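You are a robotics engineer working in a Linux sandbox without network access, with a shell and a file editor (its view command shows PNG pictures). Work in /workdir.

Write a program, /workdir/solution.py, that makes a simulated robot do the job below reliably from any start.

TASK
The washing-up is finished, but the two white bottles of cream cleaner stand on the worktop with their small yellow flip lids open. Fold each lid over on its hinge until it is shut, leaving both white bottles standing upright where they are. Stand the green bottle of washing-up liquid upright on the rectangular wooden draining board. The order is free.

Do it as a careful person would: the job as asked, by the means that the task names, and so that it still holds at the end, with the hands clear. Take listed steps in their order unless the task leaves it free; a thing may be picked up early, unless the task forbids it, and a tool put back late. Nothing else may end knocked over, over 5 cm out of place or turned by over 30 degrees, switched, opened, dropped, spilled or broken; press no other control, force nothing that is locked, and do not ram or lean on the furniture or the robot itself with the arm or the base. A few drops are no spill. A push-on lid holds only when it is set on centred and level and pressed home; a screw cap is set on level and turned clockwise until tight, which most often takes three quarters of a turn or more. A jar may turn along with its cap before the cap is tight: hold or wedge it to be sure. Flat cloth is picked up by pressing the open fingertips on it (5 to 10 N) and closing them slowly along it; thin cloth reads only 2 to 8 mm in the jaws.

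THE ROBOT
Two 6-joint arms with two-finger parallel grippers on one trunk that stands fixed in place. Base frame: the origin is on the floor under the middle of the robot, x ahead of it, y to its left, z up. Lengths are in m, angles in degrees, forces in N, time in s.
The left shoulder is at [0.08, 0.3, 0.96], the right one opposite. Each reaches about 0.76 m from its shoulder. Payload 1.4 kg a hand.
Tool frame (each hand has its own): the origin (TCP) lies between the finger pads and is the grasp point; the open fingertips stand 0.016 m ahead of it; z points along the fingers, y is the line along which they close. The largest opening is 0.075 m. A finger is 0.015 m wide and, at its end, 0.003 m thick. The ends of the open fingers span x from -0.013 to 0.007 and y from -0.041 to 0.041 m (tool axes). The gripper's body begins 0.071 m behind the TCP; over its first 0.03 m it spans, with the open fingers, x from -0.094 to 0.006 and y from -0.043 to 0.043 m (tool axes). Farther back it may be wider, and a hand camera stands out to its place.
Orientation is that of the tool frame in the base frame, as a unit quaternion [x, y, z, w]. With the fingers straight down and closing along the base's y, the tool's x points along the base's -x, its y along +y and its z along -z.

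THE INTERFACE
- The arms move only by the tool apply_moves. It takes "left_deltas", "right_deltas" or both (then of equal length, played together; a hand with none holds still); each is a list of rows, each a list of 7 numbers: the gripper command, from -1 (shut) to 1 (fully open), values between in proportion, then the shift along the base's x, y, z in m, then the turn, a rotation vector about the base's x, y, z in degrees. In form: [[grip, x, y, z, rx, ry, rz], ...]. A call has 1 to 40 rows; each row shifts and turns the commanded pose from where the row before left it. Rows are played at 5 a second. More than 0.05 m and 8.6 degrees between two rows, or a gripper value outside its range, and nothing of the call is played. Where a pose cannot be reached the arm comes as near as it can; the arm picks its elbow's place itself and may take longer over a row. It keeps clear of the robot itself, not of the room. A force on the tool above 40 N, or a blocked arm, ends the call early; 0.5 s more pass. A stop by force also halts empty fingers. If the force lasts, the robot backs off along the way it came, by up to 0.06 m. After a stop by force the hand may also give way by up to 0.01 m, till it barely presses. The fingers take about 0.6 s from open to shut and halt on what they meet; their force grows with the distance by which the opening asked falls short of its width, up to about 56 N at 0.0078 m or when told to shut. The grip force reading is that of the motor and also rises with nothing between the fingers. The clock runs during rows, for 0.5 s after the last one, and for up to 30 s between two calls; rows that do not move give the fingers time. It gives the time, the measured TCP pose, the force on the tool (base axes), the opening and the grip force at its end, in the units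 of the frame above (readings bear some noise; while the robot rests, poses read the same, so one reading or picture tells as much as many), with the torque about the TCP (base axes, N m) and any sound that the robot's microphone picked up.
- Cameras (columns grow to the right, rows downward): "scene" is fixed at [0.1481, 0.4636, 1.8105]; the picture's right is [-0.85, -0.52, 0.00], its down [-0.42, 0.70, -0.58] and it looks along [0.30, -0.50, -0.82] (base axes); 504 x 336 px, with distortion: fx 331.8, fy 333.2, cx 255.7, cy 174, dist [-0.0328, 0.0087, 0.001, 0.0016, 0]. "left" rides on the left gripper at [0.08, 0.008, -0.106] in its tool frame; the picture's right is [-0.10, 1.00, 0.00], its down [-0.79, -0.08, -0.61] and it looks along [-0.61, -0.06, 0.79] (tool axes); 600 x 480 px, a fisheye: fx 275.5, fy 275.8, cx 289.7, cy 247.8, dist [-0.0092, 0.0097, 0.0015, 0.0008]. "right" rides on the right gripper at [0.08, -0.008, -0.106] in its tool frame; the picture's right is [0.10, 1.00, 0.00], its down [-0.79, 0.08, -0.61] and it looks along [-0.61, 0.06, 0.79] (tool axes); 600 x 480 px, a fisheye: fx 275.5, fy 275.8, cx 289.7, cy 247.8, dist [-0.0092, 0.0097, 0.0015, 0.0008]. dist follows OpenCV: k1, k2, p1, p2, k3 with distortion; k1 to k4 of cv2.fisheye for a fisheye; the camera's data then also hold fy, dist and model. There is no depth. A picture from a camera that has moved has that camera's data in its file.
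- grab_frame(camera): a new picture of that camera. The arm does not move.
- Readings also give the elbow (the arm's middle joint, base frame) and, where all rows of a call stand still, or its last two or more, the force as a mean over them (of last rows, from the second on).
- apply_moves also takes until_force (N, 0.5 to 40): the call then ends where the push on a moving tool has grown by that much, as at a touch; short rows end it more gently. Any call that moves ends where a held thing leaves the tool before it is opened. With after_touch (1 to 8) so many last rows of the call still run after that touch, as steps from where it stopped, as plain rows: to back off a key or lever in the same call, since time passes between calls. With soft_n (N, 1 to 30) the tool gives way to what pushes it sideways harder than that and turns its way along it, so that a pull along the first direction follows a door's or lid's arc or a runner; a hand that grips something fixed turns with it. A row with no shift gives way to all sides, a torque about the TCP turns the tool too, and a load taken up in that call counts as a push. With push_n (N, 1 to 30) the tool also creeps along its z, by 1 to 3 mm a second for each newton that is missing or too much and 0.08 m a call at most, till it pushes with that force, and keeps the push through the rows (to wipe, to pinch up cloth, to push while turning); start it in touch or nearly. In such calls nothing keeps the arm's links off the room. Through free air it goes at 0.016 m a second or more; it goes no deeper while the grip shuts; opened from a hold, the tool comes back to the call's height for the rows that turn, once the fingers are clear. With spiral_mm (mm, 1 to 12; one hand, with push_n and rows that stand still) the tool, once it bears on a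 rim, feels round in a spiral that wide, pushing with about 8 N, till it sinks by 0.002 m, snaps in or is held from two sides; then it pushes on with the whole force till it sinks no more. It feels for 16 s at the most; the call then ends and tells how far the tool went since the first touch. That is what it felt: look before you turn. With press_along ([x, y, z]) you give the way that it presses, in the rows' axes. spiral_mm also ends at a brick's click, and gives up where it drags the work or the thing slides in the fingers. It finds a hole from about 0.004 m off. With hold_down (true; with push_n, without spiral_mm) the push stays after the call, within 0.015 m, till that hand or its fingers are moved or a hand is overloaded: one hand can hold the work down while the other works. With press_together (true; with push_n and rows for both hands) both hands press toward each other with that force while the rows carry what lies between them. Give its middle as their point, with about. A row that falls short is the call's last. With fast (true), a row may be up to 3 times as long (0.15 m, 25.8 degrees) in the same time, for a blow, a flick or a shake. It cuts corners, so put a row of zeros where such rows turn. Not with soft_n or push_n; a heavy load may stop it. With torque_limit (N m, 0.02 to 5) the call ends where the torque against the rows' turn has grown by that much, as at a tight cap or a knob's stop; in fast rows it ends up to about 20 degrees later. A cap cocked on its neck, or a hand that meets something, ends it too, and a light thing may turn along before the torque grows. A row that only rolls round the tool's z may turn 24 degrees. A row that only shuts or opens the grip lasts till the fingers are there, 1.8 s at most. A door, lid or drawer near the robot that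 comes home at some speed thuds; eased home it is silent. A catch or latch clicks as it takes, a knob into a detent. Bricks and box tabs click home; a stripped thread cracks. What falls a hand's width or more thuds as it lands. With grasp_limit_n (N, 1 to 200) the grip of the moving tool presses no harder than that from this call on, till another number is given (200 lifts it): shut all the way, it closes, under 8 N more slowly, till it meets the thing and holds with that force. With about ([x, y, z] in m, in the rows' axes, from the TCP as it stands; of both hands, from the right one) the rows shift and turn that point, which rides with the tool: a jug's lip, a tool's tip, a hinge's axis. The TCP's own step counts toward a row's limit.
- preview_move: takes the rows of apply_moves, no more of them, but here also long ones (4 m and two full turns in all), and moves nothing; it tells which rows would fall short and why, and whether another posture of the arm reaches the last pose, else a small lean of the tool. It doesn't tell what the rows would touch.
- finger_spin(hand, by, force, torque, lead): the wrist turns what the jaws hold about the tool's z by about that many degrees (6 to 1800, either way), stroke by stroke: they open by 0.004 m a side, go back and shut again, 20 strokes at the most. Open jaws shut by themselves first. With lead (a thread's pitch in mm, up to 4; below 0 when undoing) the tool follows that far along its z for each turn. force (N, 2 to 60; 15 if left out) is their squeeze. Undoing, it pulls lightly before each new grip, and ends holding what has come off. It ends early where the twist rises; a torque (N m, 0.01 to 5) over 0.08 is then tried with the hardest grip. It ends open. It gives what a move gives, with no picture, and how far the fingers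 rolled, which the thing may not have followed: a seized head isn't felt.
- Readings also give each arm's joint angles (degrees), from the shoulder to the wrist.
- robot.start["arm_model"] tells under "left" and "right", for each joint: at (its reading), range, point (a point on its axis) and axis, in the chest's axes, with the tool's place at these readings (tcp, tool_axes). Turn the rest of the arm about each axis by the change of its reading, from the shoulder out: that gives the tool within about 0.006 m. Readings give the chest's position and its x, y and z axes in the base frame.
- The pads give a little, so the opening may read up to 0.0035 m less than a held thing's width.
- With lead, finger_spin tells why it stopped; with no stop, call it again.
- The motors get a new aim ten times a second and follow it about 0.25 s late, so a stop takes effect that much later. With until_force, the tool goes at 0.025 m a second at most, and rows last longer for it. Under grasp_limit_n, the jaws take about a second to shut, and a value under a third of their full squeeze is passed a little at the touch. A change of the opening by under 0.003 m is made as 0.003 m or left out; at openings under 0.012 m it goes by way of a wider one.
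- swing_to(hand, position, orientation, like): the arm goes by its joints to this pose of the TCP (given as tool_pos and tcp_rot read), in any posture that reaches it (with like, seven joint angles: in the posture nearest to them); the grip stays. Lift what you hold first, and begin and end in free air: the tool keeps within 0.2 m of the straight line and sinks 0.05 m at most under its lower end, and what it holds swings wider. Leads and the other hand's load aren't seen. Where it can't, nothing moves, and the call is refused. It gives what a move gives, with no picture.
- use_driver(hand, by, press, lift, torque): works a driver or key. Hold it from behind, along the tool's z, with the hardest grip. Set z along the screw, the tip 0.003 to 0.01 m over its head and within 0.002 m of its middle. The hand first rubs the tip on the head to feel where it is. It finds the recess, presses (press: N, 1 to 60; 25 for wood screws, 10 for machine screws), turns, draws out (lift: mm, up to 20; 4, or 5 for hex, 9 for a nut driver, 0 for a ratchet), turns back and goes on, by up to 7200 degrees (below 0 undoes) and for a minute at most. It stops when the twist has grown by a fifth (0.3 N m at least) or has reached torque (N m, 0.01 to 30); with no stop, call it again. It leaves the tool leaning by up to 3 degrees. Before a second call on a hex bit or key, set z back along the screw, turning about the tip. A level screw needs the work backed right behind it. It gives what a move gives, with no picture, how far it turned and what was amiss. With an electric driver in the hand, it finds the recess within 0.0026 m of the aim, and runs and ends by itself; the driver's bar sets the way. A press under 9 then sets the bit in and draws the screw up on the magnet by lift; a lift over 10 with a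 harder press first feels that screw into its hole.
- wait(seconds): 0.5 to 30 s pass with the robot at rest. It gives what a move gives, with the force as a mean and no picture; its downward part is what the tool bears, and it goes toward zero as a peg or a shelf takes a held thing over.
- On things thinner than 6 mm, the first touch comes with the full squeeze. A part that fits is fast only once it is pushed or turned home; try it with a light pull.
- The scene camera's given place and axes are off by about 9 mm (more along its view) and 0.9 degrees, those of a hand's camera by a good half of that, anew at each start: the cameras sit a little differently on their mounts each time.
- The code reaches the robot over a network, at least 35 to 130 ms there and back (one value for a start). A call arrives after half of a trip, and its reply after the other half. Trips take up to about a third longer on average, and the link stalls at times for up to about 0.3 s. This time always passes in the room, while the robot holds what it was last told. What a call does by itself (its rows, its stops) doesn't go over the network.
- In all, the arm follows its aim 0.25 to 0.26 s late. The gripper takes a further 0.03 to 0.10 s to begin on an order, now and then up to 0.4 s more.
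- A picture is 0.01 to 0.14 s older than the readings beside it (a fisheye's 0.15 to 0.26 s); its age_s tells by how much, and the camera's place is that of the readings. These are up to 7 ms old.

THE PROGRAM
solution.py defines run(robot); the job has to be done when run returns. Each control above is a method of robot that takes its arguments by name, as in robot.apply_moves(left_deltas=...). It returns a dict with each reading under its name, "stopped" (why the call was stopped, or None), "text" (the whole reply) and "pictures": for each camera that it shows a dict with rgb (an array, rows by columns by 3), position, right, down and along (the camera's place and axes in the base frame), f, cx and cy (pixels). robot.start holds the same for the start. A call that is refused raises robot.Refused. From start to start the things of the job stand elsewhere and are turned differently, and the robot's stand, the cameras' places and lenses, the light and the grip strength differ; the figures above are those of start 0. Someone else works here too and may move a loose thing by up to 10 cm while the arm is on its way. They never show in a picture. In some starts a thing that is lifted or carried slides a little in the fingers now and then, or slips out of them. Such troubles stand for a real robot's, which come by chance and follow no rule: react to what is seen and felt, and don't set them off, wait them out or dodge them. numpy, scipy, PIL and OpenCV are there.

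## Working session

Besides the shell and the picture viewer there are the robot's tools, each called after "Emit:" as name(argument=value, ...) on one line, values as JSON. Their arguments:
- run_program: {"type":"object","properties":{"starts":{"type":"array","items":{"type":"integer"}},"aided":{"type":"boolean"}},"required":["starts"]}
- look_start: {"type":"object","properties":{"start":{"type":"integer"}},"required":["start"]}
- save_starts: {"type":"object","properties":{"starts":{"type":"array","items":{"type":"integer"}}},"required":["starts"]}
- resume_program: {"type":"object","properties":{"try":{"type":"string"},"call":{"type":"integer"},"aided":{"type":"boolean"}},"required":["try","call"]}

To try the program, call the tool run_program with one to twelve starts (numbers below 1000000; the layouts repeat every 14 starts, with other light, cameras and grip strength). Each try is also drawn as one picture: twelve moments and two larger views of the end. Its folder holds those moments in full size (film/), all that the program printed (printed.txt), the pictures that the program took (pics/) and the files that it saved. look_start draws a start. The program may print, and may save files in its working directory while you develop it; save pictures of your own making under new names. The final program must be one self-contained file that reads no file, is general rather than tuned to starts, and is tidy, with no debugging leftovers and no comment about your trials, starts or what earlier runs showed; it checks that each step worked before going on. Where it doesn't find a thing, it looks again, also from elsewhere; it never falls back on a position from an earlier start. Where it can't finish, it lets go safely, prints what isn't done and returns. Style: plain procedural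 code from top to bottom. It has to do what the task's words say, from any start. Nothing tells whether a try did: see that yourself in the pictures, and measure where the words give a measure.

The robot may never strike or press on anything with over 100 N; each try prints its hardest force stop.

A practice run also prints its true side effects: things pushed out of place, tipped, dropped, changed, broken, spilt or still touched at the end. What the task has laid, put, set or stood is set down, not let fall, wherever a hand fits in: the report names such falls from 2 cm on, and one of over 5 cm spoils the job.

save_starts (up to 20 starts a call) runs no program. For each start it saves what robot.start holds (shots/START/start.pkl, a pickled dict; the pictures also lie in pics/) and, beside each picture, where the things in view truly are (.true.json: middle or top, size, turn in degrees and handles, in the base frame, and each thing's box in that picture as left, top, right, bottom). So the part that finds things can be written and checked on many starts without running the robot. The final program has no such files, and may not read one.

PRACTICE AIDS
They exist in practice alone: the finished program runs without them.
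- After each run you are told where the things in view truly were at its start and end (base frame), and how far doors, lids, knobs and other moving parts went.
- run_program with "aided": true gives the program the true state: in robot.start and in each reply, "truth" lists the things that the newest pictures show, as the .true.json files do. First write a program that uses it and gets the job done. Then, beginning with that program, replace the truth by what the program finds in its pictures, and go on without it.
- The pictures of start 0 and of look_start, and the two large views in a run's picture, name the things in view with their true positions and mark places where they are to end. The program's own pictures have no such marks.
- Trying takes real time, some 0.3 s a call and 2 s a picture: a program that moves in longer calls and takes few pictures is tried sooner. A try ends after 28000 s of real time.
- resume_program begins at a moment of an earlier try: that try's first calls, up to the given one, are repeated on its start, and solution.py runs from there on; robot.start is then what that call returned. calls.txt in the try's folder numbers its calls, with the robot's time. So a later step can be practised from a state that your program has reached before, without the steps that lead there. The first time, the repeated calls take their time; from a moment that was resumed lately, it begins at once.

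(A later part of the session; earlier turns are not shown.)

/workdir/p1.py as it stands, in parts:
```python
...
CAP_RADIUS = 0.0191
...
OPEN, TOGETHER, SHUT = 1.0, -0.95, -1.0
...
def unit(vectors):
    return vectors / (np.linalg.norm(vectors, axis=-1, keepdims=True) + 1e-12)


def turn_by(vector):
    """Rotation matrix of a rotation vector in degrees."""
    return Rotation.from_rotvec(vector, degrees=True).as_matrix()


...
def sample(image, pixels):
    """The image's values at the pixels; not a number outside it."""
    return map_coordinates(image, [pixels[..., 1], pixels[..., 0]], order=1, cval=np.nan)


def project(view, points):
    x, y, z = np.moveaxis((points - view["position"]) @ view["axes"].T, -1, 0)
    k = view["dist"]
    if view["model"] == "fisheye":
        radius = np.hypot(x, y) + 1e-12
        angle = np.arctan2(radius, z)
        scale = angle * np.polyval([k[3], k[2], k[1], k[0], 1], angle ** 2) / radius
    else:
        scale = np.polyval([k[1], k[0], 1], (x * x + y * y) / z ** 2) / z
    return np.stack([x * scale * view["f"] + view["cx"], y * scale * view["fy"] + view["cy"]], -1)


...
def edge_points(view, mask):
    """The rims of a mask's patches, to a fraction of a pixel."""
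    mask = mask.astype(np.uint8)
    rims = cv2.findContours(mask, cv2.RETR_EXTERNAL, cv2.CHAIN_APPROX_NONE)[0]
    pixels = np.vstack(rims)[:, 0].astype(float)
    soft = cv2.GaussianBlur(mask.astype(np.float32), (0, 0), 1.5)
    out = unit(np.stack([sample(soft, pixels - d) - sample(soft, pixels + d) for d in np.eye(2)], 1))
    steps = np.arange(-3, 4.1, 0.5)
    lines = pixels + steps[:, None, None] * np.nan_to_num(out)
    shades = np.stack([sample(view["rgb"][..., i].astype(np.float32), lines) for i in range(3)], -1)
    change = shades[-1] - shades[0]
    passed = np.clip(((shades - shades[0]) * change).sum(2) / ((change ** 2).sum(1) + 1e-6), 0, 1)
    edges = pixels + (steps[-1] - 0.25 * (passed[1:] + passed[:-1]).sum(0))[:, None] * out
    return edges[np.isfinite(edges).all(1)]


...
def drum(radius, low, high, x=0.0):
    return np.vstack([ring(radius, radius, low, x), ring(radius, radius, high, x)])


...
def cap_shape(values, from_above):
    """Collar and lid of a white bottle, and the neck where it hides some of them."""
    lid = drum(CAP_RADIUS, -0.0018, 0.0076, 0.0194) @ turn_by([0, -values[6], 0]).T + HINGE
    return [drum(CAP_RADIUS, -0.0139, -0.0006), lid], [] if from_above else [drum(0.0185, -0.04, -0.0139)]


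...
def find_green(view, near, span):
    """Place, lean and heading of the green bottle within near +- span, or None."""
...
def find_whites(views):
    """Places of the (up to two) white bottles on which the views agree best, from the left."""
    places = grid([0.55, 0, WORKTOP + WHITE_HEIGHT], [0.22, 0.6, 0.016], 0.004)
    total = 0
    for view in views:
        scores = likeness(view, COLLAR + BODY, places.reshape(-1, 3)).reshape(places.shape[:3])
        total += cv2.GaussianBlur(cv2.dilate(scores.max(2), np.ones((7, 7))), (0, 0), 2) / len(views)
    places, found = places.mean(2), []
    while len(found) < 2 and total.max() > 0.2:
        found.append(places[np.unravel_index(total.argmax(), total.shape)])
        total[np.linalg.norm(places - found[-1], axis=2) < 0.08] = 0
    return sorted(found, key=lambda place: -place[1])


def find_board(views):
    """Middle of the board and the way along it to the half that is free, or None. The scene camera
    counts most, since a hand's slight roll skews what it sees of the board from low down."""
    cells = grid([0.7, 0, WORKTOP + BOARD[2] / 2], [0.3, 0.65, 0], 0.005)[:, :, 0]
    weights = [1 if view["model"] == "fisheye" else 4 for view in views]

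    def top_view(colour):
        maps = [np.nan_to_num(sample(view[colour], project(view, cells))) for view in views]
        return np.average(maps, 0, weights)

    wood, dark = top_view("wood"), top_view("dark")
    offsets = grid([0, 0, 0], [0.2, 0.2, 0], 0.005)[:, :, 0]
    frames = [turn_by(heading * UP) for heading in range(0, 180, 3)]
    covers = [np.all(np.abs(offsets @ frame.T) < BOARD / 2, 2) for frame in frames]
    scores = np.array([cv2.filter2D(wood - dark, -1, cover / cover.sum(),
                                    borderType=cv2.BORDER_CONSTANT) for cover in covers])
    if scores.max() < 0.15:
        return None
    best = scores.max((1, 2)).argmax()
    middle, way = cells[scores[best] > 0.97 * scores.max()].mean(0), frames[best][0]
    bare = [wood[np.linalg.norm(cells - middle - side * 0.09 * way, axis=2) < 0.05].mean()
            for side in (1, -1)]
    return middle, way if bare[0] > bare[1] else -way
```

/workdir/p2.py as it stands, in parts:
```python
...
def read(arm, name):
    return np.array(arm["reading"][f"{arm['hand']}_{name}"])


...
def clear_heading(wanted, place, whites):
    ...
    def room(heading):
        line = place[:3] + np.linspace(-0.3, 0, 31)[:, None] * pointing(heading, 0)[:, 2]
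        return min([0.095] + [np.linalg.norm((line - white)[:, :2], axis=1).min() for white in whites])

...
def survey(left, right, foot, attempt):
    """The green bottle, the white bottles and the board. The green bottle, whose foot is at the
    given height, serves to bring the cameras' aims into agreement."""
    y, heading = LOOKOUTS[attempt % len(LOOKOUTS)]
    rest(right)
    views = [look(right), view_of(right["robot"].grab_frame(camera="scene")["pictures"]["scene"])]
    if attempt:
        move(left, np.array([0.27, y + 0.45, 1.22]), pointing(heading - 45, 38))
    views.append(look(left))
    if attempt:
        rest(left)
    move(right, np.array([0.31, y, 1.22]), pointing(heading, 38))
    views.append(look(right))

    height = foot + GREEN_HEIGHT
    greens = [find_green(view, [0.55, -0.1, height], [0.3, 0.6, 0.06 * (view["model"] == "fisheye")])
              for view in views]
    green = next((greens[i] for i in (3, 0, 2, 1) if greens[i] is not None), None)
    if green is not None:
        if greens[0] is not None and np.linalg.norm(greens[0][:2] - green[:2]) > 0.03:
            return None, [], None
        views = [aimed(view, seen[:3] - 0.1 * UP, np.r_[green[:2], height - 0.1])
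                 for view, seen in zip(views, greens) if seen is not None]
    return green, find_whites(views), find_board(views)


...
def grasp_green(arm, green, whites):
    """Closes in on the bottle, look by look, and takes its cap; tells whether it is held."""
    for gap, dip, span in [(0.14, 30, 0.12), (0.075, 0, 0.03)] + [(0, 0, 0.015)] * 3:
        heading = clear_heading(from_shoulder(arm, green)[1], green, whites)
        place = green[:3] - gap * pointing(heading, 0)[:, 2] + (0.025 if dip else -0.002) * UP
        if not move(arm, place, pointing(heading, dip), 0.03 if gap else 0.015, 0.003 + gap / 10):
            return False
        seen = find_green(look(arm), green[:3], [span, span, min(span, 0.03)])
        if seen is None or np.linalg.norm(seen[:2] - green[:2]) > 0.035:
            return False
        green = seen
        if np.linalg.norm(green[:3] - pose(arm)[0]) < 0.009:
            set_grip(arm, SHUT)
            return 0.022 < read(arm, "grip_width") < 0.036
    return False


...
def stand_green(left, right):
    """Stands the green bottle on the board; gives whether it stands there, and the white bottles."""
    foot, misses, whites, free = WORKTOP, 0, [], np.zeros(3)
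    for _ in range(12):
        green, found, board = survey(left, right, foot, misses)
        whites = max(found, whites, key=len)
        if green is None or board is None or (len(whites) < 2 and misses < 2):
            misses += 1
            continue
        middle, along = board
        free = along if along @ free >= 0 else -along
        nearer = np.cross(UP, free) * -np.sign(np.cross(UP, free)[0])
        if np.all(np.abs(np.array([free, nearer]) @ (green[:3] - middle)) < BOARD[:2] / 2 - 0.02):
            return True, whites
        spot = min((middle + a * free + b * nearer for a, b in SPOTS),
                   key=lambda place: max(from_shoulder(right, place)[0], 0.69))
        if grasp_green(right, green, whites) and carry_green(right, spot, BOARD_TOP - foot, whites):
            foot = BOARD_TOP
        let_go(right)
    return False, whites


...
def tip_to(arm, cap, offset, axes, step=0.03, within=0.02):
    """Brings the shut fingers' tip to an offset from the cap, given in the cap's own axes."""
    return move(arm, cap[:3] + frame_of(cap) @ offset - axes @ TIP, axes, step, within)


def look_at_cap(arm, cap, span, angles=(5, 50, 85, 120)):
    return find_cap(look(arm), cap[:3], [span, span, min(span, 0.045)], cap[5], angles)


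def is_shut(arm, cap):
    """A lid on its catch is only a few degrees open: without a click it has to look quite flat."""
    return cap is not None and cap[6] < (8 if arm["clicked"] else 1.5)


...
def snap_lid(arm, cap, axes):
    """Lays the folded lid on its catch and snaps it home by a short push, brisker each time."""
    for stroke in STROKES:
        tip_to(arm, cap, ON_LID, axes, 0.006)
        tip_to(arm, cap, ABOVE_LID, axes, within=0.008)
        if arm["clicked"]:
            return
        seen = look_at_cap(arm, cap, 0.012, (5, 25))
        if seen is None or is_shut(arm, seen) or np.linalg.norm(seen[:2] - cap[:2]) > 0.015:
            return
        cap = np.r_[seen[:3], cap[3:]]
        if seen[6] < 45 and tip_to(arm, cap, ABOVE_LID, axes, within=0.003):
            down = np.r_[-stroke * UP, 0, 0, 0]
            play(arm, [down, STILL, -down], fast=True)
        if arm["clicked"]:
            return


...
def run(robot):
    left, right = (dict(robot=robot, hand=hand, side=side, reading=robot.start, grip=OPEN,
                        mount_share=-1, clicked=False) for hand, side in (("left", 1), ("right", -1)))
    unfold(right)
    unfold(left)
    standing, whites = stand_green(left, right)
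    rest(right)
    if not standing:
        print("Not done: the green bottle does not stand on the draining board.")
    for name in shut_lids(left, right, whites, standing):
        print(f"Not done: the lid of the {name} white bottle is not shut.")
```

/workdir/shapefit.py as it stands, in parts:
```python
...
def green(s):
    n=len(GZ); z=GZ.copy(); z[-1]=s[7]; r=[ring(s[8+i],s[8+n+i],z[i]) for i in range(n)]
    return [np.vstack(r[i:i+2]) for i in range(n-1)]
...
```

```bash
cd /workdir; python3 - <<'E'
def rep(s,a,b):
    assert s.count(a)==1,a
    return s.replace(a,b)
s=open('p2.py').read()
s=rep(s,'''        if arm["clicked"]:
            return
        seen = look_at_cap(arm, cap, 0.012, (5, 25))
        if seen is None or is_shut(arm, seen) or np.linalg.norm(seen[:2] - cap[:2]) > 0.015:
            return
        cap = np.r_[seen[:3], cap[3:]]
        if seen[6] < 45 and tip_to(''','''        seen = look_at_cap(arm, cap, 0.012, (5, 25))
        if seen is None or is_shut(arm, seen) or seen[6] > 45 or apart(seen, cap) > 0.015:
            return
        cap = np.r_[seen[:3], cap[3:]]
        if tip_to(''')
s=rep(s,"np.linalg.norm(greens[0][:2] - green[:2]) > 0.03","apart(greens[0], green) > 0.03")
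s=rep(s,"np.linalg.norm(seen[:2] - green[:2]) > 0.035","apart(seen, green) > 0.035")
s=rep(s,'''        return min([0.095] + [np.linalg.norm((line - white)[:, :2], axis=1).min() for white in whites])''',
'''        return min([0.095] + [apart(line, white).min() for white in whites])''')
s=rep(s,'''    greens = [find_green(view, [0.55, -0.1, height], [0.3, 0.6, 0.06 * (view["model"] == "fisheye")])
              for view in views]
''','''    greens = [find_green(view, [0.55, -0.1, height], [0.3, 0.6, 0.06 if on_hand(view) else 0])
              for view in views]
''')
s=rep(s,'''"""Stands the green bottle on the board; gives whether it stands there, and the white bottles."""''','''"""Stands the green bottle on the board; gives whether that worked, and the white bottles."""''')
s=rep(s,'''    left, right = (dict(robot=robot, hand=hand, side=side, reading=robot.start, grip=OPEN,
                        mount_share=-1, clicked=False) for hand, side in (("left", 1), ("right", -1)))
''','''    common = dict(robot=robot, reading=robot.start, grip=OPEN, mount_share=-1, clicked=False)
    left, right = dict(common, hand="left", side=1), dict(common, hand="right", side=-1)
''')
open('p2.py','w').write(s)
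s=open('p1.py').read()
s=rep(s,'''def turn_by(vector):''','''def apart(places, other):
    """Level distance."""
    return np.linalg.norm(places[..., :2] - other[:2], axis=-1)


def turn_by(vector):''')
s=rep(s,'''def project(view, points):''','''def on_hand(view):
    return view["model"] == "fisheye"


def project(view, points):''')
s=rep(s,'''    if view["model"] == "fisheye":
''','''    if on_hand(view):
''')
s=rep(s,'''[1 if view["model"] == "fisheye" else 4 for''','''[1 if on_hand(view) else 4 for''')
s=rep(s,'''    out = unit(np.stack([sample(soft, pixels - d) - sample(soft, pixels + d) for d in np.eye(2)], 1))''',
'''    out = unit(np.array([sample(soft, pixels - d) - sample(soft, pixels + d) for d in np.eye(2)]).T)''')
s=rep(s,'''    return [drum(CAP_RADIUS, -0.0139, -0.0006), lid], [] if from_above else [drum(0.0185, -0.04, -0.0139)]''',
'''    collar, neck = drum(CAP_RADIUS, -0.0139, -0.0006), drum(0.0185, -0.04, -0.0139)
    return [collar, lid], [] if from_above else [neck]''')
s=rep(s,'''        total += cv2.GaussianBlur(cv2.dilate(scores.max(2), np.ones((7, 7))), (0, 0), 2) / len(views)''',
'''        widened = cv2.dilate(scores.max(2), np.ones((7, 7)))
        total += cv2.GaussianBlur(widened, (0, 0), 2) / len(views)''')
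s=rep(s,"total[np.linalg.norm(places - found[-1], axis=2) < 0.08] = 0","total[apart(places, found[-1]) < 0.08] = 0")
s=rep(s,'''    bare = [wood[np.linalg.norm(cells - middle - side * 0.09 * way, axis=2) < 0.05].mean()
            for side in (1, -1)]
''','''    bare = [wood[apart(cells, middle + side * 0.09 * way) < 0.05].mean() for side in (1, -1)]
''')
open('p1.py','w').write(s)
E
cat p1.py p2.py | awk 'length>100{print NR": "length": "$0}'; cat p1.py p2.py dbg.py > solution.py; cp solution.py v036.py; OMP_NUM_THREADS=1 python3 smoke.py 027_start45; OMP_NUM_THREADS=1 python3 smoke.py 027_start62
```

```text
r8 s9 l10 r12 r14 r16 r23 r31 s32 l33 r35 l46 l48 l55 l55 l65 l69 l71 l78 l88 r37 s38 l40 r43 l69 l71 l78 l88 r37 s38 l33 r35 l69 l71 l78 l88 r37 s38 l40 r35 l69 l71 l78 l88 Not done: the lid of the right white bottle is not shut.

smoke done 82 moves
r8 s9 l10 r12 r14 r16 r20 r28 s29 l30 r32 r34 r36 r41 r49 s50 l51 r53 l56 l58 l66 l72 r49 s50 l56 r53 l56 l58 l66 l72 r49 s50 l51 r53 l56 l58 l66 l72 r49 s50 l51 r53 l56 l58 l66 l72 r76 r78 r86 r96 r49 s50 l56 r53 r76 r78 r96 r96 r49 s50 l51 r53 r76 r78 r86 r96 r49 s50 l51 r53 r76 r78 r86 r96 Not done: the lid of the left white bottle is not shut.
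Not done: the lid of the right white bottle is not shut.

smoke done 125 moves
```

Emit:
run_program(starts=[78,79,80,81,82,83,84,85,86,87,88,89], aided=true)

```text
start 78: the program ran to its end; ended at 149 s after 107 calls; force stops 0; side effects: none; picture: runs/036_start78/film.png
truly, at the start (base frame, m): cream cleaner flip lid middle [0.5, 0.27, 1.122], turned to 120.0 degrees (shut 0.0, open 150.0); second cream cleaner flip lid middle [0.48, 0.07, 1.122], turned to 120.0 degrees (shut 0.0, open 150.0); washing-up liquid middle [0.405, -0.195, 1.012], turned -48.0 degrees; draining board middle [0.733, 0.01, 0.91], turned -90.0 degrees; magnetic card middle [0.491, -0.448, 1.135], turned 180.0 degrees; magnetic card middle [0.407, -0.448, 1.13], turned -180.0 degrees; magnetic card middle [0.652, -0.448, 1.121], turned 180.0 degrees; magnetic landscape picture middle [0.568, -0.448, 1.274], turned -180.0 degrees; magnetic note pad middle [0.426, -0.448, 1.291], turned -180.0 degrees; cream cleaner middle [0.533, 0.27, 1.003], turned 90.0 degrees; end top drawer middle [0.56, -0.127, 0.735], slid to 0.0 (shut 0.0, open 0.4); magnetic card middle [0.781, -0.448, 1.222], turned -180.0 degrees; cream cleaner middle [0.513, 0.07, 1.003], turned 90.0 degrees; magnetic card middle [0.719, -0.448, 1.369], turned 180.0 degrees; magnetic card middle [0.395, -0.448, 1.425], turned -180.0 degrees; magnetic card middle [0.788, -0.448, 1.326], turned 180.0 degrees
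truly, at the end (base frame, m): cream cleaner flip lid middle [0.533, 0.27, 1.11], turned to -0.0 degrees (shut 0.0, open 150.0); second cream cleaner flip lid middle [0.513, 0.07, 1.11], turned to -0.0 degrees (shut 0.0, open 150.0); washing-up liquid middle [0.714, -0.109, 1.032], turned -48.0 degrees; draining board middle [0.733, 0.01, 0.91], turned -90.0 degrees; magnetic card middle [0.407, -0.448, 1.13], turned -180.0 degrees; magnetic note pad middle [0.426, -0.448, 1.291], turned -180.0 degrees; magnetic card middle [0.491, -0.448, 1.135], turned 180.0 degrees; cream cleaner middle [0.533, 0.27, 1.003], turned 90.0 degrees; cream cleaner middle [0.513, 0.07, 1.003], turned 90.0 degrees; magnetic card middle [0.395, -0.448, 1.425], turned -180.0 degrees; magnetic landscape picture middle [0.568, -0.448, 1.274], turned -180.0 degrees; magnetic card middle [0.652, -0.448, 1.121], turned 180.0 degrees; magnetic card middle [0.408, -0.448, 1.506], turned -180.0 degrees
truly, parts that move: cream cleaner flip lid turns from 0 (shut) to 150 (open) degrees: 120 at the start, -0 to 120 on the way, -0 at the end; second cream cleaner flip lid turns from 0 (shut) to 150 (open) degrees: 120 at the start, -0 to 120 on the way, -0 at the end; end top drawer slides from 0 (shut) to 400 (open) mm: 0 at the start, 0 to 0 on the way, 0 at the end; microwave timer turns from 0 (shut) to 280 (open) degrees: 0 at the start, 0 to 0 on the way, 0 at the end; worktop light switch turns from -10 (shut) to 10 (open) degrees: 10 at the start, 10 to 10 on the way, 10 at the end

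start 79: the program ran to its end; ended at 106 s after 74 calls; force stops 0; side effects: none; picture: runs/036_start79/film.png
truly, at the start (base frame, m): cream cleaner flip lid middle [0.467, 0.1, 1.122], turned to 120.0 degrees (shut 0.0, open 150.0); second cream cleaner flip lid middle [0.447, -0.1, 1.122], turned to 120.0 degrees (shut 0.0, open 150.0); washing-up liquid middle [0.455, -0.307, 1.013], turned -20.0 degrees; draining board middle [0.7, -0.16, 0.91], turned -90.0 degrees; cream cleaner middle [0.48, -0.1, 1.003], turned 90.0 degrees; magnetic card middle [0.407, -0.498, 1.13], turned -180.0 degrees; magnetic card middle [0.491, -0.498, 1.135], turned 180.0 degrees; cream cleaner middle [0.5, 0.1, 1.003], turned 90.0 degrees; magnetic card middle [0.652, -0.498, 1.121], turned 180.0 degrees; wooden spatula middle [0.652, -0.053, 1.056], turned 164.0 degrees; magnetic landscape picture middle [0.568, -0.498, 1.274], turned -180.0 degrees; end top drawer middle [0.56, -0.177, 0.735], slid to 0.0 (shut 0.0, open 0.4); enamel jug middle [0.656, -0.08, 1.02], turned -148.0 degrees; pastry brush middle [0.701, -0.093, 1.05], turned -67.0 degrees; wooden spoon middle [0.705, -0.029, 1.06], turned 63.0 degrees
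truly, at the end (base frame, m): cream cleaner flip lid middle [0.5, 0.1, 1.11], turned to -0.0 degrees (shut 0.0, open 150.0); second cream cleaner flip lid middle [0.48, -0.1, 1.11], turned to 0.0 degrees (shut 0.0, open 150.0); washing-up liquid middle [0.697, -0.246, 1.032], turned -18.0 degrees; draining board middle [0.7, -0.16, 0.91], turned -90.0 degrees; magnetic card middle [0.407, -0.498, 1.13], turned -180.0 degrees; magnetic card middle [0.491, -0.498, 1.135], turned 180.0 degrees; magnetic note pad middle [0.426, -0.498, 1.291], turned -180.0 degrees; cream cleaner middle [0.48, -0.1, 1.003], turned 90.0 degrees; cream cleaner middle [0.5, 0.1, 1.003], turned 90.0 degrees; magnetic card middle [0.395, -0.498, 1.425], turned -180.0 degrees; magnetic landscape picture middle [0.568, -0.498, 1.274], turned -180.0 degrees; magnetic card middle [0.652, -0.498, 1.121], turned 180.0 degrees
truly, parts that move: cream cleaner flip lid turns from 0 (shut) to 150 (open) degrees: 120 at the start, -0 to 120 on the way, -0 at the end; second cream cleaner flip lid turns from 0 (shut) to 150 (open) degrees: 120 at the start, 0 to 120 on the way, 0 at the end; end top drawer slides from 0 (shut) to 400 (open) mm: 0 at the start, 0 to 0 on the way, 0 at the end; microwave timer turns from 0 (shut) to 280 (open) degrees: 0 at the start, 0 to 0 on the way, 0 at the end

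start 80: the program ran to its end; ended at 108 s after 75 calls; force stops 0; side effects: none; picture: runs/036_start80/film.png
truly, at the start (base frame, m): cream cleaner flip lid middle [0.517, 0.149, 1.122], turned to 120.0 degrees (shut 0.0, open 150.0); second cream cleaner flip lid middle [0.497, -0.051, 1.122], turned to 120.0 degrees (shut 0.0, open 150.0); washing-up liquid middle [0.412, -0.22, 1.012], turned 46.0 degrees; draining board middle [0.75, -0.111, 0.91], turned -90.0 degrees; magnetic card middle [0.457, -0.398, 1.13], turned -180.0 degrees; magnetic card middle [0.541, -0.398, 1.135], turned 180.0 degrees; magnetic card middle [0.702, -0.398, 1.121], turned 180.0 degrees; cream cleaner middle [0.53, -0.051, 1.003], turned 90.0 degrees; magnetic note pad middle [0.476, -0.398, 1.291], turned -180.0 degrees; magnetic landscape picture middle [0.618, -0.398, 1.274], turned -180.0 degrees; cream cleaner middle [0.55, 0.149, 1.003], turned 90.0 degrees; wooden spatula middle [0.702, -0.004, 1.056], turned 164.0 degrees; pastry brush middle [0.751, -0.044, 1.05], turned -67.0 degrees; enamel jug middle [0.706, -0.031, 1.02], turned -148.0 degrees; end top drawer middle [0.61, -0.077, 0.735], slid to 0.0 (shut 0.0, open 0.4); magnetic card middle [0.831, -0.398, 1.222], turned -180.0 degrees
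truly, at the end (base frame, m): cream cleaner flip lid middle [0.55, 0.149, 1.11], turned to -0.0 degrees (shut 0.0, open 150.0); second cream cleaner flip lid middle [0.53, -0.051, 1.11], turned to 0.0 degrees (shut 0.0, open 150.0); washing-up liquid middle [0.737, -0.222, 1.032], turned 40.0 degrees; draining board middle [0.75, -0.111, 0.91], turned -90.0 degrees; magnetic card middle [0.457, -0.398, 1.13], turned -180.0 degrees; magnetic note pad middle [0.476, -0.398, 1.291], turned -180.0 degrees; magnetic card middle [0.541, -0.398, 1.135], turned 180.0 degrees; cream cleaner middle [0.55, 0.149, 1.003], turned 90.0 degrees; magnetic card middle [0.445, -0.398, 1.425], turned -180.0 degrees; cream cleaner middle [0.53, -0.051, 1.003], turned 90.0 degrees; magnetic landscape picture middle [0.618, -0.398, 1.274], turned -180.0 degrees; magnetic card middle [0.458, -0.398, 1.506], turned -180.0 degrees
truly, parts that move: cream cleaner flip lid turns from 0 (shut) to 150 (open) degrees: 120 at the start, -0 to 120 on the way, -0 at the end; second cream cleaner flip lid turns from 0 (shut) to 150 (open) degrees: 120 at the start, 0 to 120 on the way, 0 at the end; end top drawer slides from 0 (shut) to 400 (open) mm: 0 at the start, 0 to 0 on the way, 0 at the end

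start 81: the program ran to its end; ended at 120 s after 83 calls; force stops 0; side effects: none; picture: runs/036_start81/film.png
truly, at the start (base frame, m): cream cleaner flip lid middle [0.517, 0.351, 1.122], turned to 120.0 degrees (shut 0.0, open 150.0); second cream cleaner flip lid middle [0.497, 0.151, 1.122], turned to 120.0 degrees (shut 0.0, open 150.0); washing-up liquid middle [0.497, -0.141, 1.012], turned 98.0 degrees; draining board middle [0.75, 0.091, 0.91], turned -90.0 degrees; cream cleaner middle [0.55, 0.351, 1.003], turned 90.0 degrees; cream cleaner middle [0.53, 0.151, 1.003], turned 90.0 degrees; magnetic card middle [0.457, -0.498, 1.13], turned -180.0 degrees; end top drawer middle [0.61, -0.177, 0.735], slid to 0.0 (shut 0.0, open 0.4); magnetic card middle [0.541, -0.498, 1.135], turned 180.0 degrees; sink cupboard right door middle [0.423, 0.298, 0.481], turned to 0.0 degrees (shut 0.0, open 100.0); wooden spatula middle [0.702, 0.198, 1.056], turned 164.0 degrees
truly, at the end (base frame, m): cream cleaner flip lid middle [0.55, 0.351, 1.11], turned to -0.0 degrees (shut 0.0, open 150.0); second cream cleaner flip lid middle [0.53, 0.151, 1.11], turned to -0.0 degrees (shut 0.0, open 150.0); washing-up liquid middle [0.718, -0.027, 1.032], turned 100.0 degrees; draining board middle [0.75, 0.091, 0.91], turned -90.0 degrees; magnetic card middle [0.457, -0.498, 1.13], turned -180.0 degrees; cream cleaner middle [0.55, 0.351, 1.003], turned 90.0 degrees; cream cleaner middle [0.53, 0.151, 1.003], turned 90.0 degrees; magnetic note pad middle [0.476, -0.498, 1.291], turned -180.0 degrees; magnetic card middle [0.541, -0.498, 1.135], turned 180.0 degrees; magnetic card middle [0.445, -0.498, 1.425], turned -180.0 degrees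; magnetic landscape picture middle [0.618, -0.498, 1.274], turned -180.0 degrees
truly, parts that move: cream cleaner flip lid turns from 0 (shut) to 150 (open) degrees: 120 at the start, -0 to 120 on the way, -0 at the end; second cream cleaner flip lid turns from 0 (shut) to 150 (open) degrees: 120 at the start, -0 to 120 on the way, -0 at the end; end top drawer slides from 0 (shut) to 400 (open) mm: 0 at the start, 0 to 0 on the way, 0 at the end; sink cupboard right door turns from 0 (shut) to 100 (open) degrees: 0 at the start, 0 to 0 on the way, 0 at the end; microwave timer turns from 0 (shut) to 280 (open) degrees: 0 at the start, 0 to 0 on the way, 0 at the end; worktop light switch turns from -10 (shut) to 10 (open) degrees: 10 at the start, 10 to 10 on the way, 10 at the end

start 82: the program ran to its end; ended at 116 s after 80 calls; force stops 0; side effects: none; picture: runs/036_start82/film.png
truly, at the start (base frame, m): cream cleaner flip lid middle [0.517, 0.023, 1.122], turned to 120.0 degrees (shut 0.0, open 150.0); second cream cleaner flip lid middle [0.497, -0.177, 1.122], turned to 120.0 degrees (shut 0.0, open 150.0); washing-up liquid middle [0.437, -0.333, 1.012], turned 117.0 degrees; draining board middle [0.75, -0.237, 0.91], turned -90.0 degrees; cream cleaner middle [0.53, -0.177, 1.003], turned 90.0 degrees; end top drawer middle [0.61, -0.177, 0.735], slid to 0.0 (shut 0.0, open 0.4); cream cleaner middle [0.55, 0.023, 1.003], turned 90.0 degrees; sink cupboard right door middle [0.423, 0.298, 0.481], turned to 0.0 degrees (shut 0.0, open 100.0); wooden spatula middle [0.702, -0.13, 1.056], turned 164.0 degrees
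truly, at the end (base frame, m): cream cleaner flip lid middle [0.55, 0.023, 1.11], turned to -0.0 degrees (shut 0.0, open 150.0); second cream cleaner flip lid middle [0.53, -0.177, 1.11], turned to -0.0 degrees (shut 0.0, open 150.0); washing-up liquid middle [0.735, -0.36, 1.033], turned 117.0 degrees; draining board middle [0.75, -0.237, 0.91], turned -90.0 degrees; magnetic card middle [0.457, -0.498, 1.13], turned -180.0 degrees; cream cleaner middle [0.53, -0.177, 1.003], turned 90.0 degrees; magnetic note pad middle [0.476, -0.498, 1.291], turned -180.0 degrees; magnetic card middle [0.541, -0.498, 1.135], turned 180.0 degrees; magnetic card middle [0.445, -0.498, 1.425], turned -180.0 degrees; cream cleaner middle [0.55, 0.023, 1.003], turned 90.0 degrees; magnetic landscape picture middle [0.618, -0.498, 1.274], turned -180.0 degrees
truly, parts that move: cream cleaner flip lid turns from 0 (shut) to 150 (open) degrees: 120 at the start, -0 to 120 on the way, -0 at the end; second cream cleaner flip lid turns from 0 (shut) to 150 (open) degrees: 120 at the start, -0 to 120 on the way, -0 at the end; end top drawer slides from 0 (shut) to 400 (open) mm: 0 at the start, 0 to 0 on the way, 0 at the end; sink cupboard right door turns from 0 (shut) to 100 (open) degrees: 0 at the start, 0 to 0 on the way, 0 at the end; microwave timer turns from 0 (shut) to 280 (open) degrees: 0 at the start, 0 to 0 on the way, 0 at the end; worktop light switch turns from -10 (shut) to 10 (open) degrees: 10 at the start, 10 to 10 on the way, 10 at the end

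start 83: the program ran to its end; ended at 108 s after 73 calls; force stops 0; side effects: none; picture: runs/036_start83/film.png
truly, at the start (base frame, m): cream cleaner flip lid middle [0.517, 0.087, 1.122], turned to 120.0 degrees (shut 0.0, open 150.0); second cream cleaner flip lid middle [0.497, -0.113, 1.122], turned to 120.0 degrees (shut 0.0, open 150.0); washing-up liquid middle [0.404, -0.269, 1.012], turned -59.0 degrees; draining board middle [0.75, -0.173, 0.91], turned -90.0 degrees; cream cleaner middle [0.55, 0.087, 1.003], turned 90.0 degrees; cream cleaner middle [0.53, -0.113, 1.003], turned 90.0 degrees; end top drawer middle [0.61, -0.177, 0.735], slid to 0.0 (shut 0.0, open 0.4); sink cupboard right door middle [0.423, 0.298, 0.481], turned to 0.0 degrees (shut 0.0, open 100.0)
truly, at the end (base frame, m): cream cleaner flip lid middle [0.55, 0.087, 1.11], turned to -0.0 degrees (shut 0.0, open 150.0); second cream cleaner flip lid middle [0.53, -0.113, 1.11], turned to -0.0 degrees (shut 0.0, open 150.0); washing-up liquid middle [0.723, -0.262, 1.033], turned -61.0 degrees; draining board middle [0.75, -0.173, 0.91], turned -90.0 degrees; magnetic card middle [0.457, -0.498, 1.13], turned -180.0 degrees; magnetic note pad middle [0.476, -0.498, 1.291], turned -180.0 degrees; cream cleaner middle [0.53, -0.113, 1.003], turned 90.0 degrees; magnetic card middle [0.541, -0.498, 1.135], turned 180.0 degrees; cream cleaner middle [0.55, 0.087, 1.003], turned 90.0 degrees; magnetic card middle [0.445, -0.498, 1.425], turned -180.0 degrees; magnetic landscape picture middle [0.618, -0.498, 1.274], turned -180.0 degrees
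truly, parts that move: cream cleaner flip lid turns from 0 (shut) to 150 (open) degrees: 120 at the start, -0 to 120 on the way, -0 at the end; second cream cleaner flip lid turns from 0 (shut) to 150 (open) degrees: 120 at the start, -0 to 120 on the way, -0 at the end; end top drawer slides from 0 (shut) to 400 (open) mm: 0 at the start, 0 to 0 on the way, 0 at the end; sink cupboard right door turns from 0 (shut) to 100 (open) degrees: 0 at the start, 0 to 0 on the way, 0 at the end

start 84: the program ran to its end; ended at 113 s after 75 calls; force stops 0; side effects: none; picture: runs/036_start84/film.png
truly, at the start (base frame, m): cream cleaner flip lid middle [0.517, 0.148, 1.122], turned to 120.0 degrees (shut 0.0, open 150.0); second cream cleaner flip lid middle [0.497, -0.052, 1.122], turned to 120.0 degrees (shut 0.0, open 150.0); washing-up liquid middle [0.523, -0.231, 1.012], turned 124.0 degrees; draining board middle [0.75, -0.112, 0.91], turned -90.0 degrees; cream cleaner middle [0.55, 0.148, 1.003], turned 90.0 degrees; end top drawer middle [0.61, -0.377, 0.735], slid to 0.0 (shut 0.0, open 0.4); cream cleaner middle [0.53, -0.052, 1.003], turned 90.0 degrees
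truly, at the end (base frame, m): cream cleaner flip lid middle [0.55, 0.148, 1.11], turned to -0.0 degrees (shut 0.0, open 150.0); second cream cleaner flip lid middle [0.53, -0.052, 1.11], turned to -0.0 degrees (shut 0.0, open 150.0); washing-up liquid middle [0.741, -0.202, 1.032], turned 123.0 degrees; draining board middle [0.75, -0.112, 0.91], turned -90.0 degrees; cream cleaner middle [0.55, 0.148, 1.003], turned 90.0 degrees; cream cleaner middle [0.53, -0.052, 1.003], turned 90.0 degrees
truly, parts that move: cream cleaner flip lid turns from 0 (shut) to 150 (open) degrees: 120 at the start, -0 to 120 on the way, -0 at the end; second cream cleaner flip lid turns from 0 (shut) to 150 (open) degrees: 120 at the start, -0 to 120 on the way, -0 at the end; end top drawer slides from 0 (shut) to 400 (open) mm: 0 at the start, 0 to 0 on the way, 0 at the end; worktop light switch turns from -10 (shut) to 10 (open) degrees: 10 at the start, 10 to 10 on the way, 10 at the end

start 85: the program ran to its end; ended at 112 s after 79 calls; force stops 0; side effects: none; picture: runs/036_start85/film.png
truly, at the start (base frame, m): cream cleaner flip lid middle [0.517, 0.17, 1.122], turned to 120.0 degrees (shut 0.0, open 150.0); second cream cleaner flip lid middle [0.497, -0.03, 1.122], turned to 120.0 degrees (shut 0.0, open 150.0); washing-up liquid middle [0.498, -0.241, 1.012], turned 124.0 degrees; draining board middle [0.75, -0.09, 0.91], turned -90.0 degrees; cream cleaner middle [0.55, 0.17, 1.003], turned 90.0 degrees; end top drawer middle [0.61, -0.277, 0.735], slid to 0.0 (shut 0.0, open 0.4); cream cleaner middle [0.53, -0.03, 1.003], turned 90.0 degrees; sink cupboard right door middle [0.423, 0.198, 0.481], turned to 0.0 degrees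 (shut 0.0, open 100.0)
truly, at the end (base frame, m): cream cleaner flip lid middle [0.55, 0.17, 1.11], turned to -0.0 degrees (shut 0.0, open 150.0); second cream cleaner flip lid middle [0.53, -0.03, 1.11], turned to 0.0 degrees (shut 0.0, open 150.0); washing-up liquid middle [0.726, -0.153, 1.033], turned 128.0 degrees; draining board middle [0.75, -0.09, 0.91], turned -90.0 degrees; cream cleaner middle [0.55, 0.17, 1.003], turned 90.0 degrees; magnetic card middle [0.457, -0.598, 1.13], turned -180.0 degrees; cream cleaner middle [0.53, -0.03, 1.003], turned 90.0 degrees; magnetic note pad middle [0.476, -0.598, 1.291], turned -180.0 degrees; magnetic card middle [0.541, -0.598, 1.135], turned 180.0 degrees
truly, parts that move: cream cleaner flip lid turns from 0 (shut) to 150 (open) degrees: 120 at the start, -0 to 120 on the way, -0 at the end; second cream cleaner flip lid turns from 0 (shut) to 150 (open) degrees: 120 at the start, 0 to 120 on the way, 0 at the end; end top drawer slides from 0 (shut) to 400 (open) mm: 0 at the start, 0 to 0 on the way, 0 at the end; sink cupboard right door turns from 0 (shut) to 100 (open) degrees: 0 at the start, 0 to 0 on the way, 0 at the end; microwave timer turns from 0 (shut) to 280 (open) degrees: 0 at the start, 0 to 0 on the way, 0 at the end; worktop light switch turns from -10 (shut) to 10 (open) degrees: 10 at the start, 10 to 10 on the way, 10 at the end

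start 86: the program ran to its end; ended at 108 s after 72 calls; force stops 0; side effects: none; picture: runs/036_start86/film.png
truly, at the start (base frame, m): cream cleaner flip lid middle [0.517, 0.047, 1.122], turned to 120.0 degrees (shut 0.0, open 150.0); second cream cleaner flip lid middle [0.497, -0.153, 1.122], turned to 120.0 degrees (shut 0.0, open 150.0); washing-up liquid middle [0.54, -0.318, 1.012], turned 2.0 degrees; draining board middle [0.75, -0.213, 0.91], turned -90.0 degrees; cream cleaner middle [0.53, -0.153, 1.003], turned 90.0 degrees; magnetic card middle [0.457, -0.498, 1.13], turned -180.0 degrees; end top drawer middle [0.61, -0.177, 0.735], slid to 0.0 (shut 0.0, open 0.4); cream cleaner middle [0.55, 0.047, 1.003], turned 90.0 degrees; magnetic card middle [0.541, -0.498, 1.135], turned 180.0 degrees; sink cupboard right door middle [0.423, 0.298, 0.481], turned to 0.0 degrees (shut 0.0, open 100.0)
truly, at the end (base frame, m): cream cleaner flip lid middle [0.55, 0.047, 1.11], turned to -0.0 degrees (shut 0.0, open 150.0); second cream cleaner flip lid middle [0.53, -0.153, 1.11], turned to -0.0 degrees (shut 0.0, open 150.0); washing-up liquid middle [0.753, -0.293, 1.032], turned 5.0 degrees; draining board middle [0.75, -0.213, 0.91], turned -90.0 degrees; magnetic card middle [0.457, -0.498, 1.13], turned -180.0 degrees; cream cleaner middle [0.53, -0.153, 1.003], turned 90.0 degrees; magnetic note pad middle [0.476, -0.498, 1.291], turned -180.0 degrees; magnetic card middle [0.541, -0.498, 1.135], turned 180.0 degrees; cream cleaner middle [0.55, 0.047, 1.003], turned 90.0 degrees; magnetic card middle [0.445, -0.498, 1.425], turned -180.0 degrees; magnetic landscape picture middle [0.618, -0.498, 1.274], turned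 -180.0 degrees
truly, parts that move: cream cleaner flip lid turns from 0 (shut) to 150 (open) degrees: 120 at the start, -0 to 120 on the way, -0 at the end; second cream cleaner flip lid turns from 0 (shut) to 150 (open) degrees: 120 at the start, -0 to 120 on the way, -0 at the end; end top drawer slides from 0 (shut) to 400 (open) mm: 0 at the start, 0 to 0 on the way, 0 at the end; sink cupboard right door turns from 0 (shut) to 100 (open) degrees: 0 at the start, 0 to 0 on the way, 0 at the end; microwave timer turns from 0 (shut) to 280 (open) degrees: 0 at the start, 0 to 0 on the way, 0 at the end; worktop light switch turns from -10 (shut) to 10 (open) degrees: 10 at the start, 10 to 10 on the way, 10 at the end

start 87: the program ran to its end; ended at 115 s after 82 calls; force stops 0; side effects: none; picture: runs/036_start87/film.png
truly, at the start (base frame, m): cream cleaner flip lid middle [0.517, 0.264, 1.122], turned to 120.0 degrees (shut 0.0, open 150.0); second cream cleaner flip lid middle [0.497, 0.064, 1.122], turned to 120.0 degrees (shut 0.0, open 150.0); washing-up liquid middle [0.521, -0.265, 1.012], turned -9.0 degrees; draining board middle [0.75, 0.004, 0.91], turned -90.0 degrees; cream cleaner middle [0.55, 0.264, 1.003], turned 90.0 degrees; magnetic card middle [0.457, -0.398, 1.13], turned -180.0 degrees; cream cleaner middle [0.53, 0.064, 1.003], turned 90.0 degrees; magnetic card middle [0.541, -0.398, 1.135], turned 180.0 degrees; end top drawer middle [0.61, -0.077, 0.735], slid to 0.0 (shut 0.0, open 0.4); sink cupboard right door middle [0.423, 0.398, 0.481], turned to 0.0 degrees (shut 0.0, open 100.0)
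truly, at the end (base frame, m): cream cleaner flip lid middle [0.55, 0.264, 1.11], turned to -0.0 degrees (shut 0.0, open 150.0); second cream cleaner flip lid middle [0.53, 0.064, 1.11], turned to 0.0 degrees (shut 0.0, open 150.0); washing-up liquid middle [0.736, -0.12, 1.032], turned 4.0 degrees; draining board middle [0.75, 0.004, 0.91], turned -90.0 degrees; magnetic card middle [0.457, -0.398, 1.13], turned -180.0 degrees; magnetic note pad middle [0.476, -0.398, 1.291], turned -180.0 degrees; magnetic card middle [0.541, -0.398, 1.135], turned 180.0 degrees; cream cleaner middle [0.55, 0.264, 1.003], turned 90.0 degrees; magnetic card middle [0.445, -0.398, 1.425], turned -180.0 degrees; cream cleaner middle [0.53, 0.064, 1.003], turned 90.0 degrees; magnetic landscape picture middle [0.618, -0.398, 1.274], turned -180.0 degrees; magnetic card middle [0.458, -0.398, 1.506], turned -180.0 degrees
truly, parts that move: cream cleaner flip lid turns from 0 (shut) to 150 (open) degrees: 120 at the start, -0 to 120 on the way, -0 at the end; second cream cleaner flip lid turns from 0 (shut) to 150 (open) degrees: 120 at the start, 0 to 120 on the way, 0 at the end; end top drawer slides from 0 (shut) to 400 (open) mm: 0 at the start, 0 to 0 on the way, 0 at the end; sink cupboard right door turns from 0 (shut) to 100 (open) degrees: 0 at the start, 0 to 0 on the way, 0 at the end; worktop light switch turns from -10 (shut) to 10 (open) degrees: 10 at the start, 10 to 10 on the way, 10 at the end

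start 88: the program ran to its end; ended at 110 s after 77 calls; force stops 0; side effects: none; picture: runs/036_start88/film.png
truly, at the start (base frame, m): cream cleaner flip lid middle [0.517, 0.141, 1.122], turned to 120.0 degrees (shut 0.0, open 150.0); second cream cleaner flip lid middle [0.497, -0.059, 1.122], turned to 120.0 degrees (shut 0.0, open 150.0); washing-up liquid middle [0.514, -0.214, 1.012], turned -156.0 degrees; draining board middle [0.75, -0.119, 0.91], turned -90.0 degrees; magnetic card middle [0.457, -0.398, 1.13], turned -180.0 degrees; cream cleaner middle [0.55, 0.141, 1.003], turned 90.0 degrees; cream cleaner middle [0.53, -0.059, 1.003], turned 90.0 degrees; magnetic card middle [0.541, -0.398, 1.135], turned 180.0 degrees; end top drawer middle [0.61, -0.077, 0.735], slid to 0.0 (shut 0.0, open 0.4); sink cupboard right door middle [0.423, 0.398, 0.481], turned to 0.0 degrees (shut 0.0, open 100.0)
truly, at the end (base frame, m): cream cleaner flip lid middle [0.55, 0.141, 1.11], turned to -0.0 degrees (shut 0.0, open 150.0); second cream cleaner flip lid middle [0.53, -0.059, 1.11], turned to -0.0 degrees (shut 0.0, open 150.0); washing-up liquid middle [0.743, -0.197, 1.033], turned -158.0 degrees; draining board middle [0.75, -0.119, 0.91], turned -90.0 degrees; magnetic card middle [0.457, -0.398, 1.13], turned -180.0 degrees; magnetic note pad middle [0.476, -0.398, 1.291], turned -180.0 degrees; magnetic card middle [0.541, -0.398, 1.135], turned 180.0 degrees; cream cleaner middle [0.55, 0.141, 1.003], turned 90.0 degrees; magnetic card middle [0.445, -0.398, 1.425], turned -180.0 degrees; cream cleaner middle [0.53, -0.059, 1.003], turned 90.0 degrees; magnetic landscape picture middle [0.618, -0.398, 1.274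], turned -180.0 degrees; magnetic card middle [0.458, -0.398, 1.506], turned -180.0 degrees
truly, parts that move: cream cleaner flip lid turns from 0 (shut) to 150 (open) degrees: 120 at the start, -0 to 120 on the way, -0 at the end; second cream cleaner flip lid turns from 0 (shut) to 150 (open) degrees: 120 at the start, -0 to 120 on the way, -0 at the end; end top drawer slides from 0 (shut) to 400 (open) mm: 0 at the start, 0 to 0 on the way, 0 at the end; sink cupboard right door turns from 0 (shut) to 100 (open) degrees: 0 at the start, 0 to 0 on the way, 0 at the end; microwave timer turns from 0 (shut) to 280 (open) degrees: 0 at the start, 0 to 0 on the way, 0 at the end; worktop light switch turns from -10 (shut) to 10 (open) degrees: 10 at the start, 10 to 10 on the way, 10 at the end

start 89: the program ran to its end; ended at 110 s after 75 calls; force stops 0; side effects: none; picture: runs/036_start89/film.png
truly, at the start (base frame, m): cream cleaner flip lid middle [0.517, 0.141, 1.122], turned to 120.0 degrees (shut 0.0, open 150.0); second cream cleaner flip lid middle [0.497, -0.059, 1.122], turned to 120.0 degrees (shut 0.0, open 150.0); washing-up liquid middle [0.506, -0.163, 1.012], turned -82.0 degrees; draining board middle [0.75, -0.119, 0.91], turned -90.0 degrees; cream cleaner middle [0.55, 0.141, 1.003], turned 90.0 degrees; cream cleaner middle [0.53, -0.059, 1.003], turned 90.0 degrees; end top drawer middle [0.61, -0.177, 0.735], slid to 0.0 (shut 0.0, open 0.4); sink cupboard right door middle [0.423, 0.298, 0.481], turned to 0.0 degrees (shut 0.0, open 100.0)
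truly, at the end (base frame, m): cream cleaner flip lid middle [0.55, 0.141, 1.11], turned to -0.0 degrees (shut 0.0, open 150.0); second cream cleaner flip lid middle [0.53, -0.059, 1.11], turned to -0.0 degrees (shut 0.0, open 150.0); washing-up liquid middle [0.732, -0.218, 1.032], turned -92.0 degrees; draining board middle [0.75, -0.119, 0.91], turned -90.0 degrees; magnetic card middle [0.457, -0.498, 1.13], turned -180.0 degrees; magnetic note pad middle [0.476, -0.498, 1.291], turned -180.0 degrees; cream cleaner middle [0.55, 0.141, 1.003], turned 90.0 degrees; magnetic card middle [0.541, -0.498, 1.135], turned 180.0 degrees; cream cleaner middle [0.53, -0.059, 1.003], turned 90.0 degrees; magnetic card middle [0.445, -0.498, 1.425], turned -180.0 degrees; magnetic landscape picture middle [0.618, -0.498, 1.274], turned -180.0 degrees
truly, parts that move: cream cleaner flip lid turns from 0 (shut) to 150 (open) degrees: 120 at the start, -0 to 120 on the way, -0 at the end; second cream cleaner flip lid turns from 0 (shut) to 150 (open) degrees: 120 at the start, -0 to 120 on the way, -0 at the end; end top drawer slides from 0 (shut) to 400 (open) mm: 0 at the start, 0 to 0 on the way, 0 at the end; sink cupboard right door turns from 0 (shut) to 100 (open) degrees: 0 at the start, 0 to 0 on the way, 0 at the end; microwave timer turns from 0 (shut) to 280 (open) degrees: 0 at the start, 0 to 0 on the way, 0 at the end; worktop light switch turns from -10 (shut) to 10 (open) degrees: 10 at the start, 10 to 10 on the way, 10 at the end
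```

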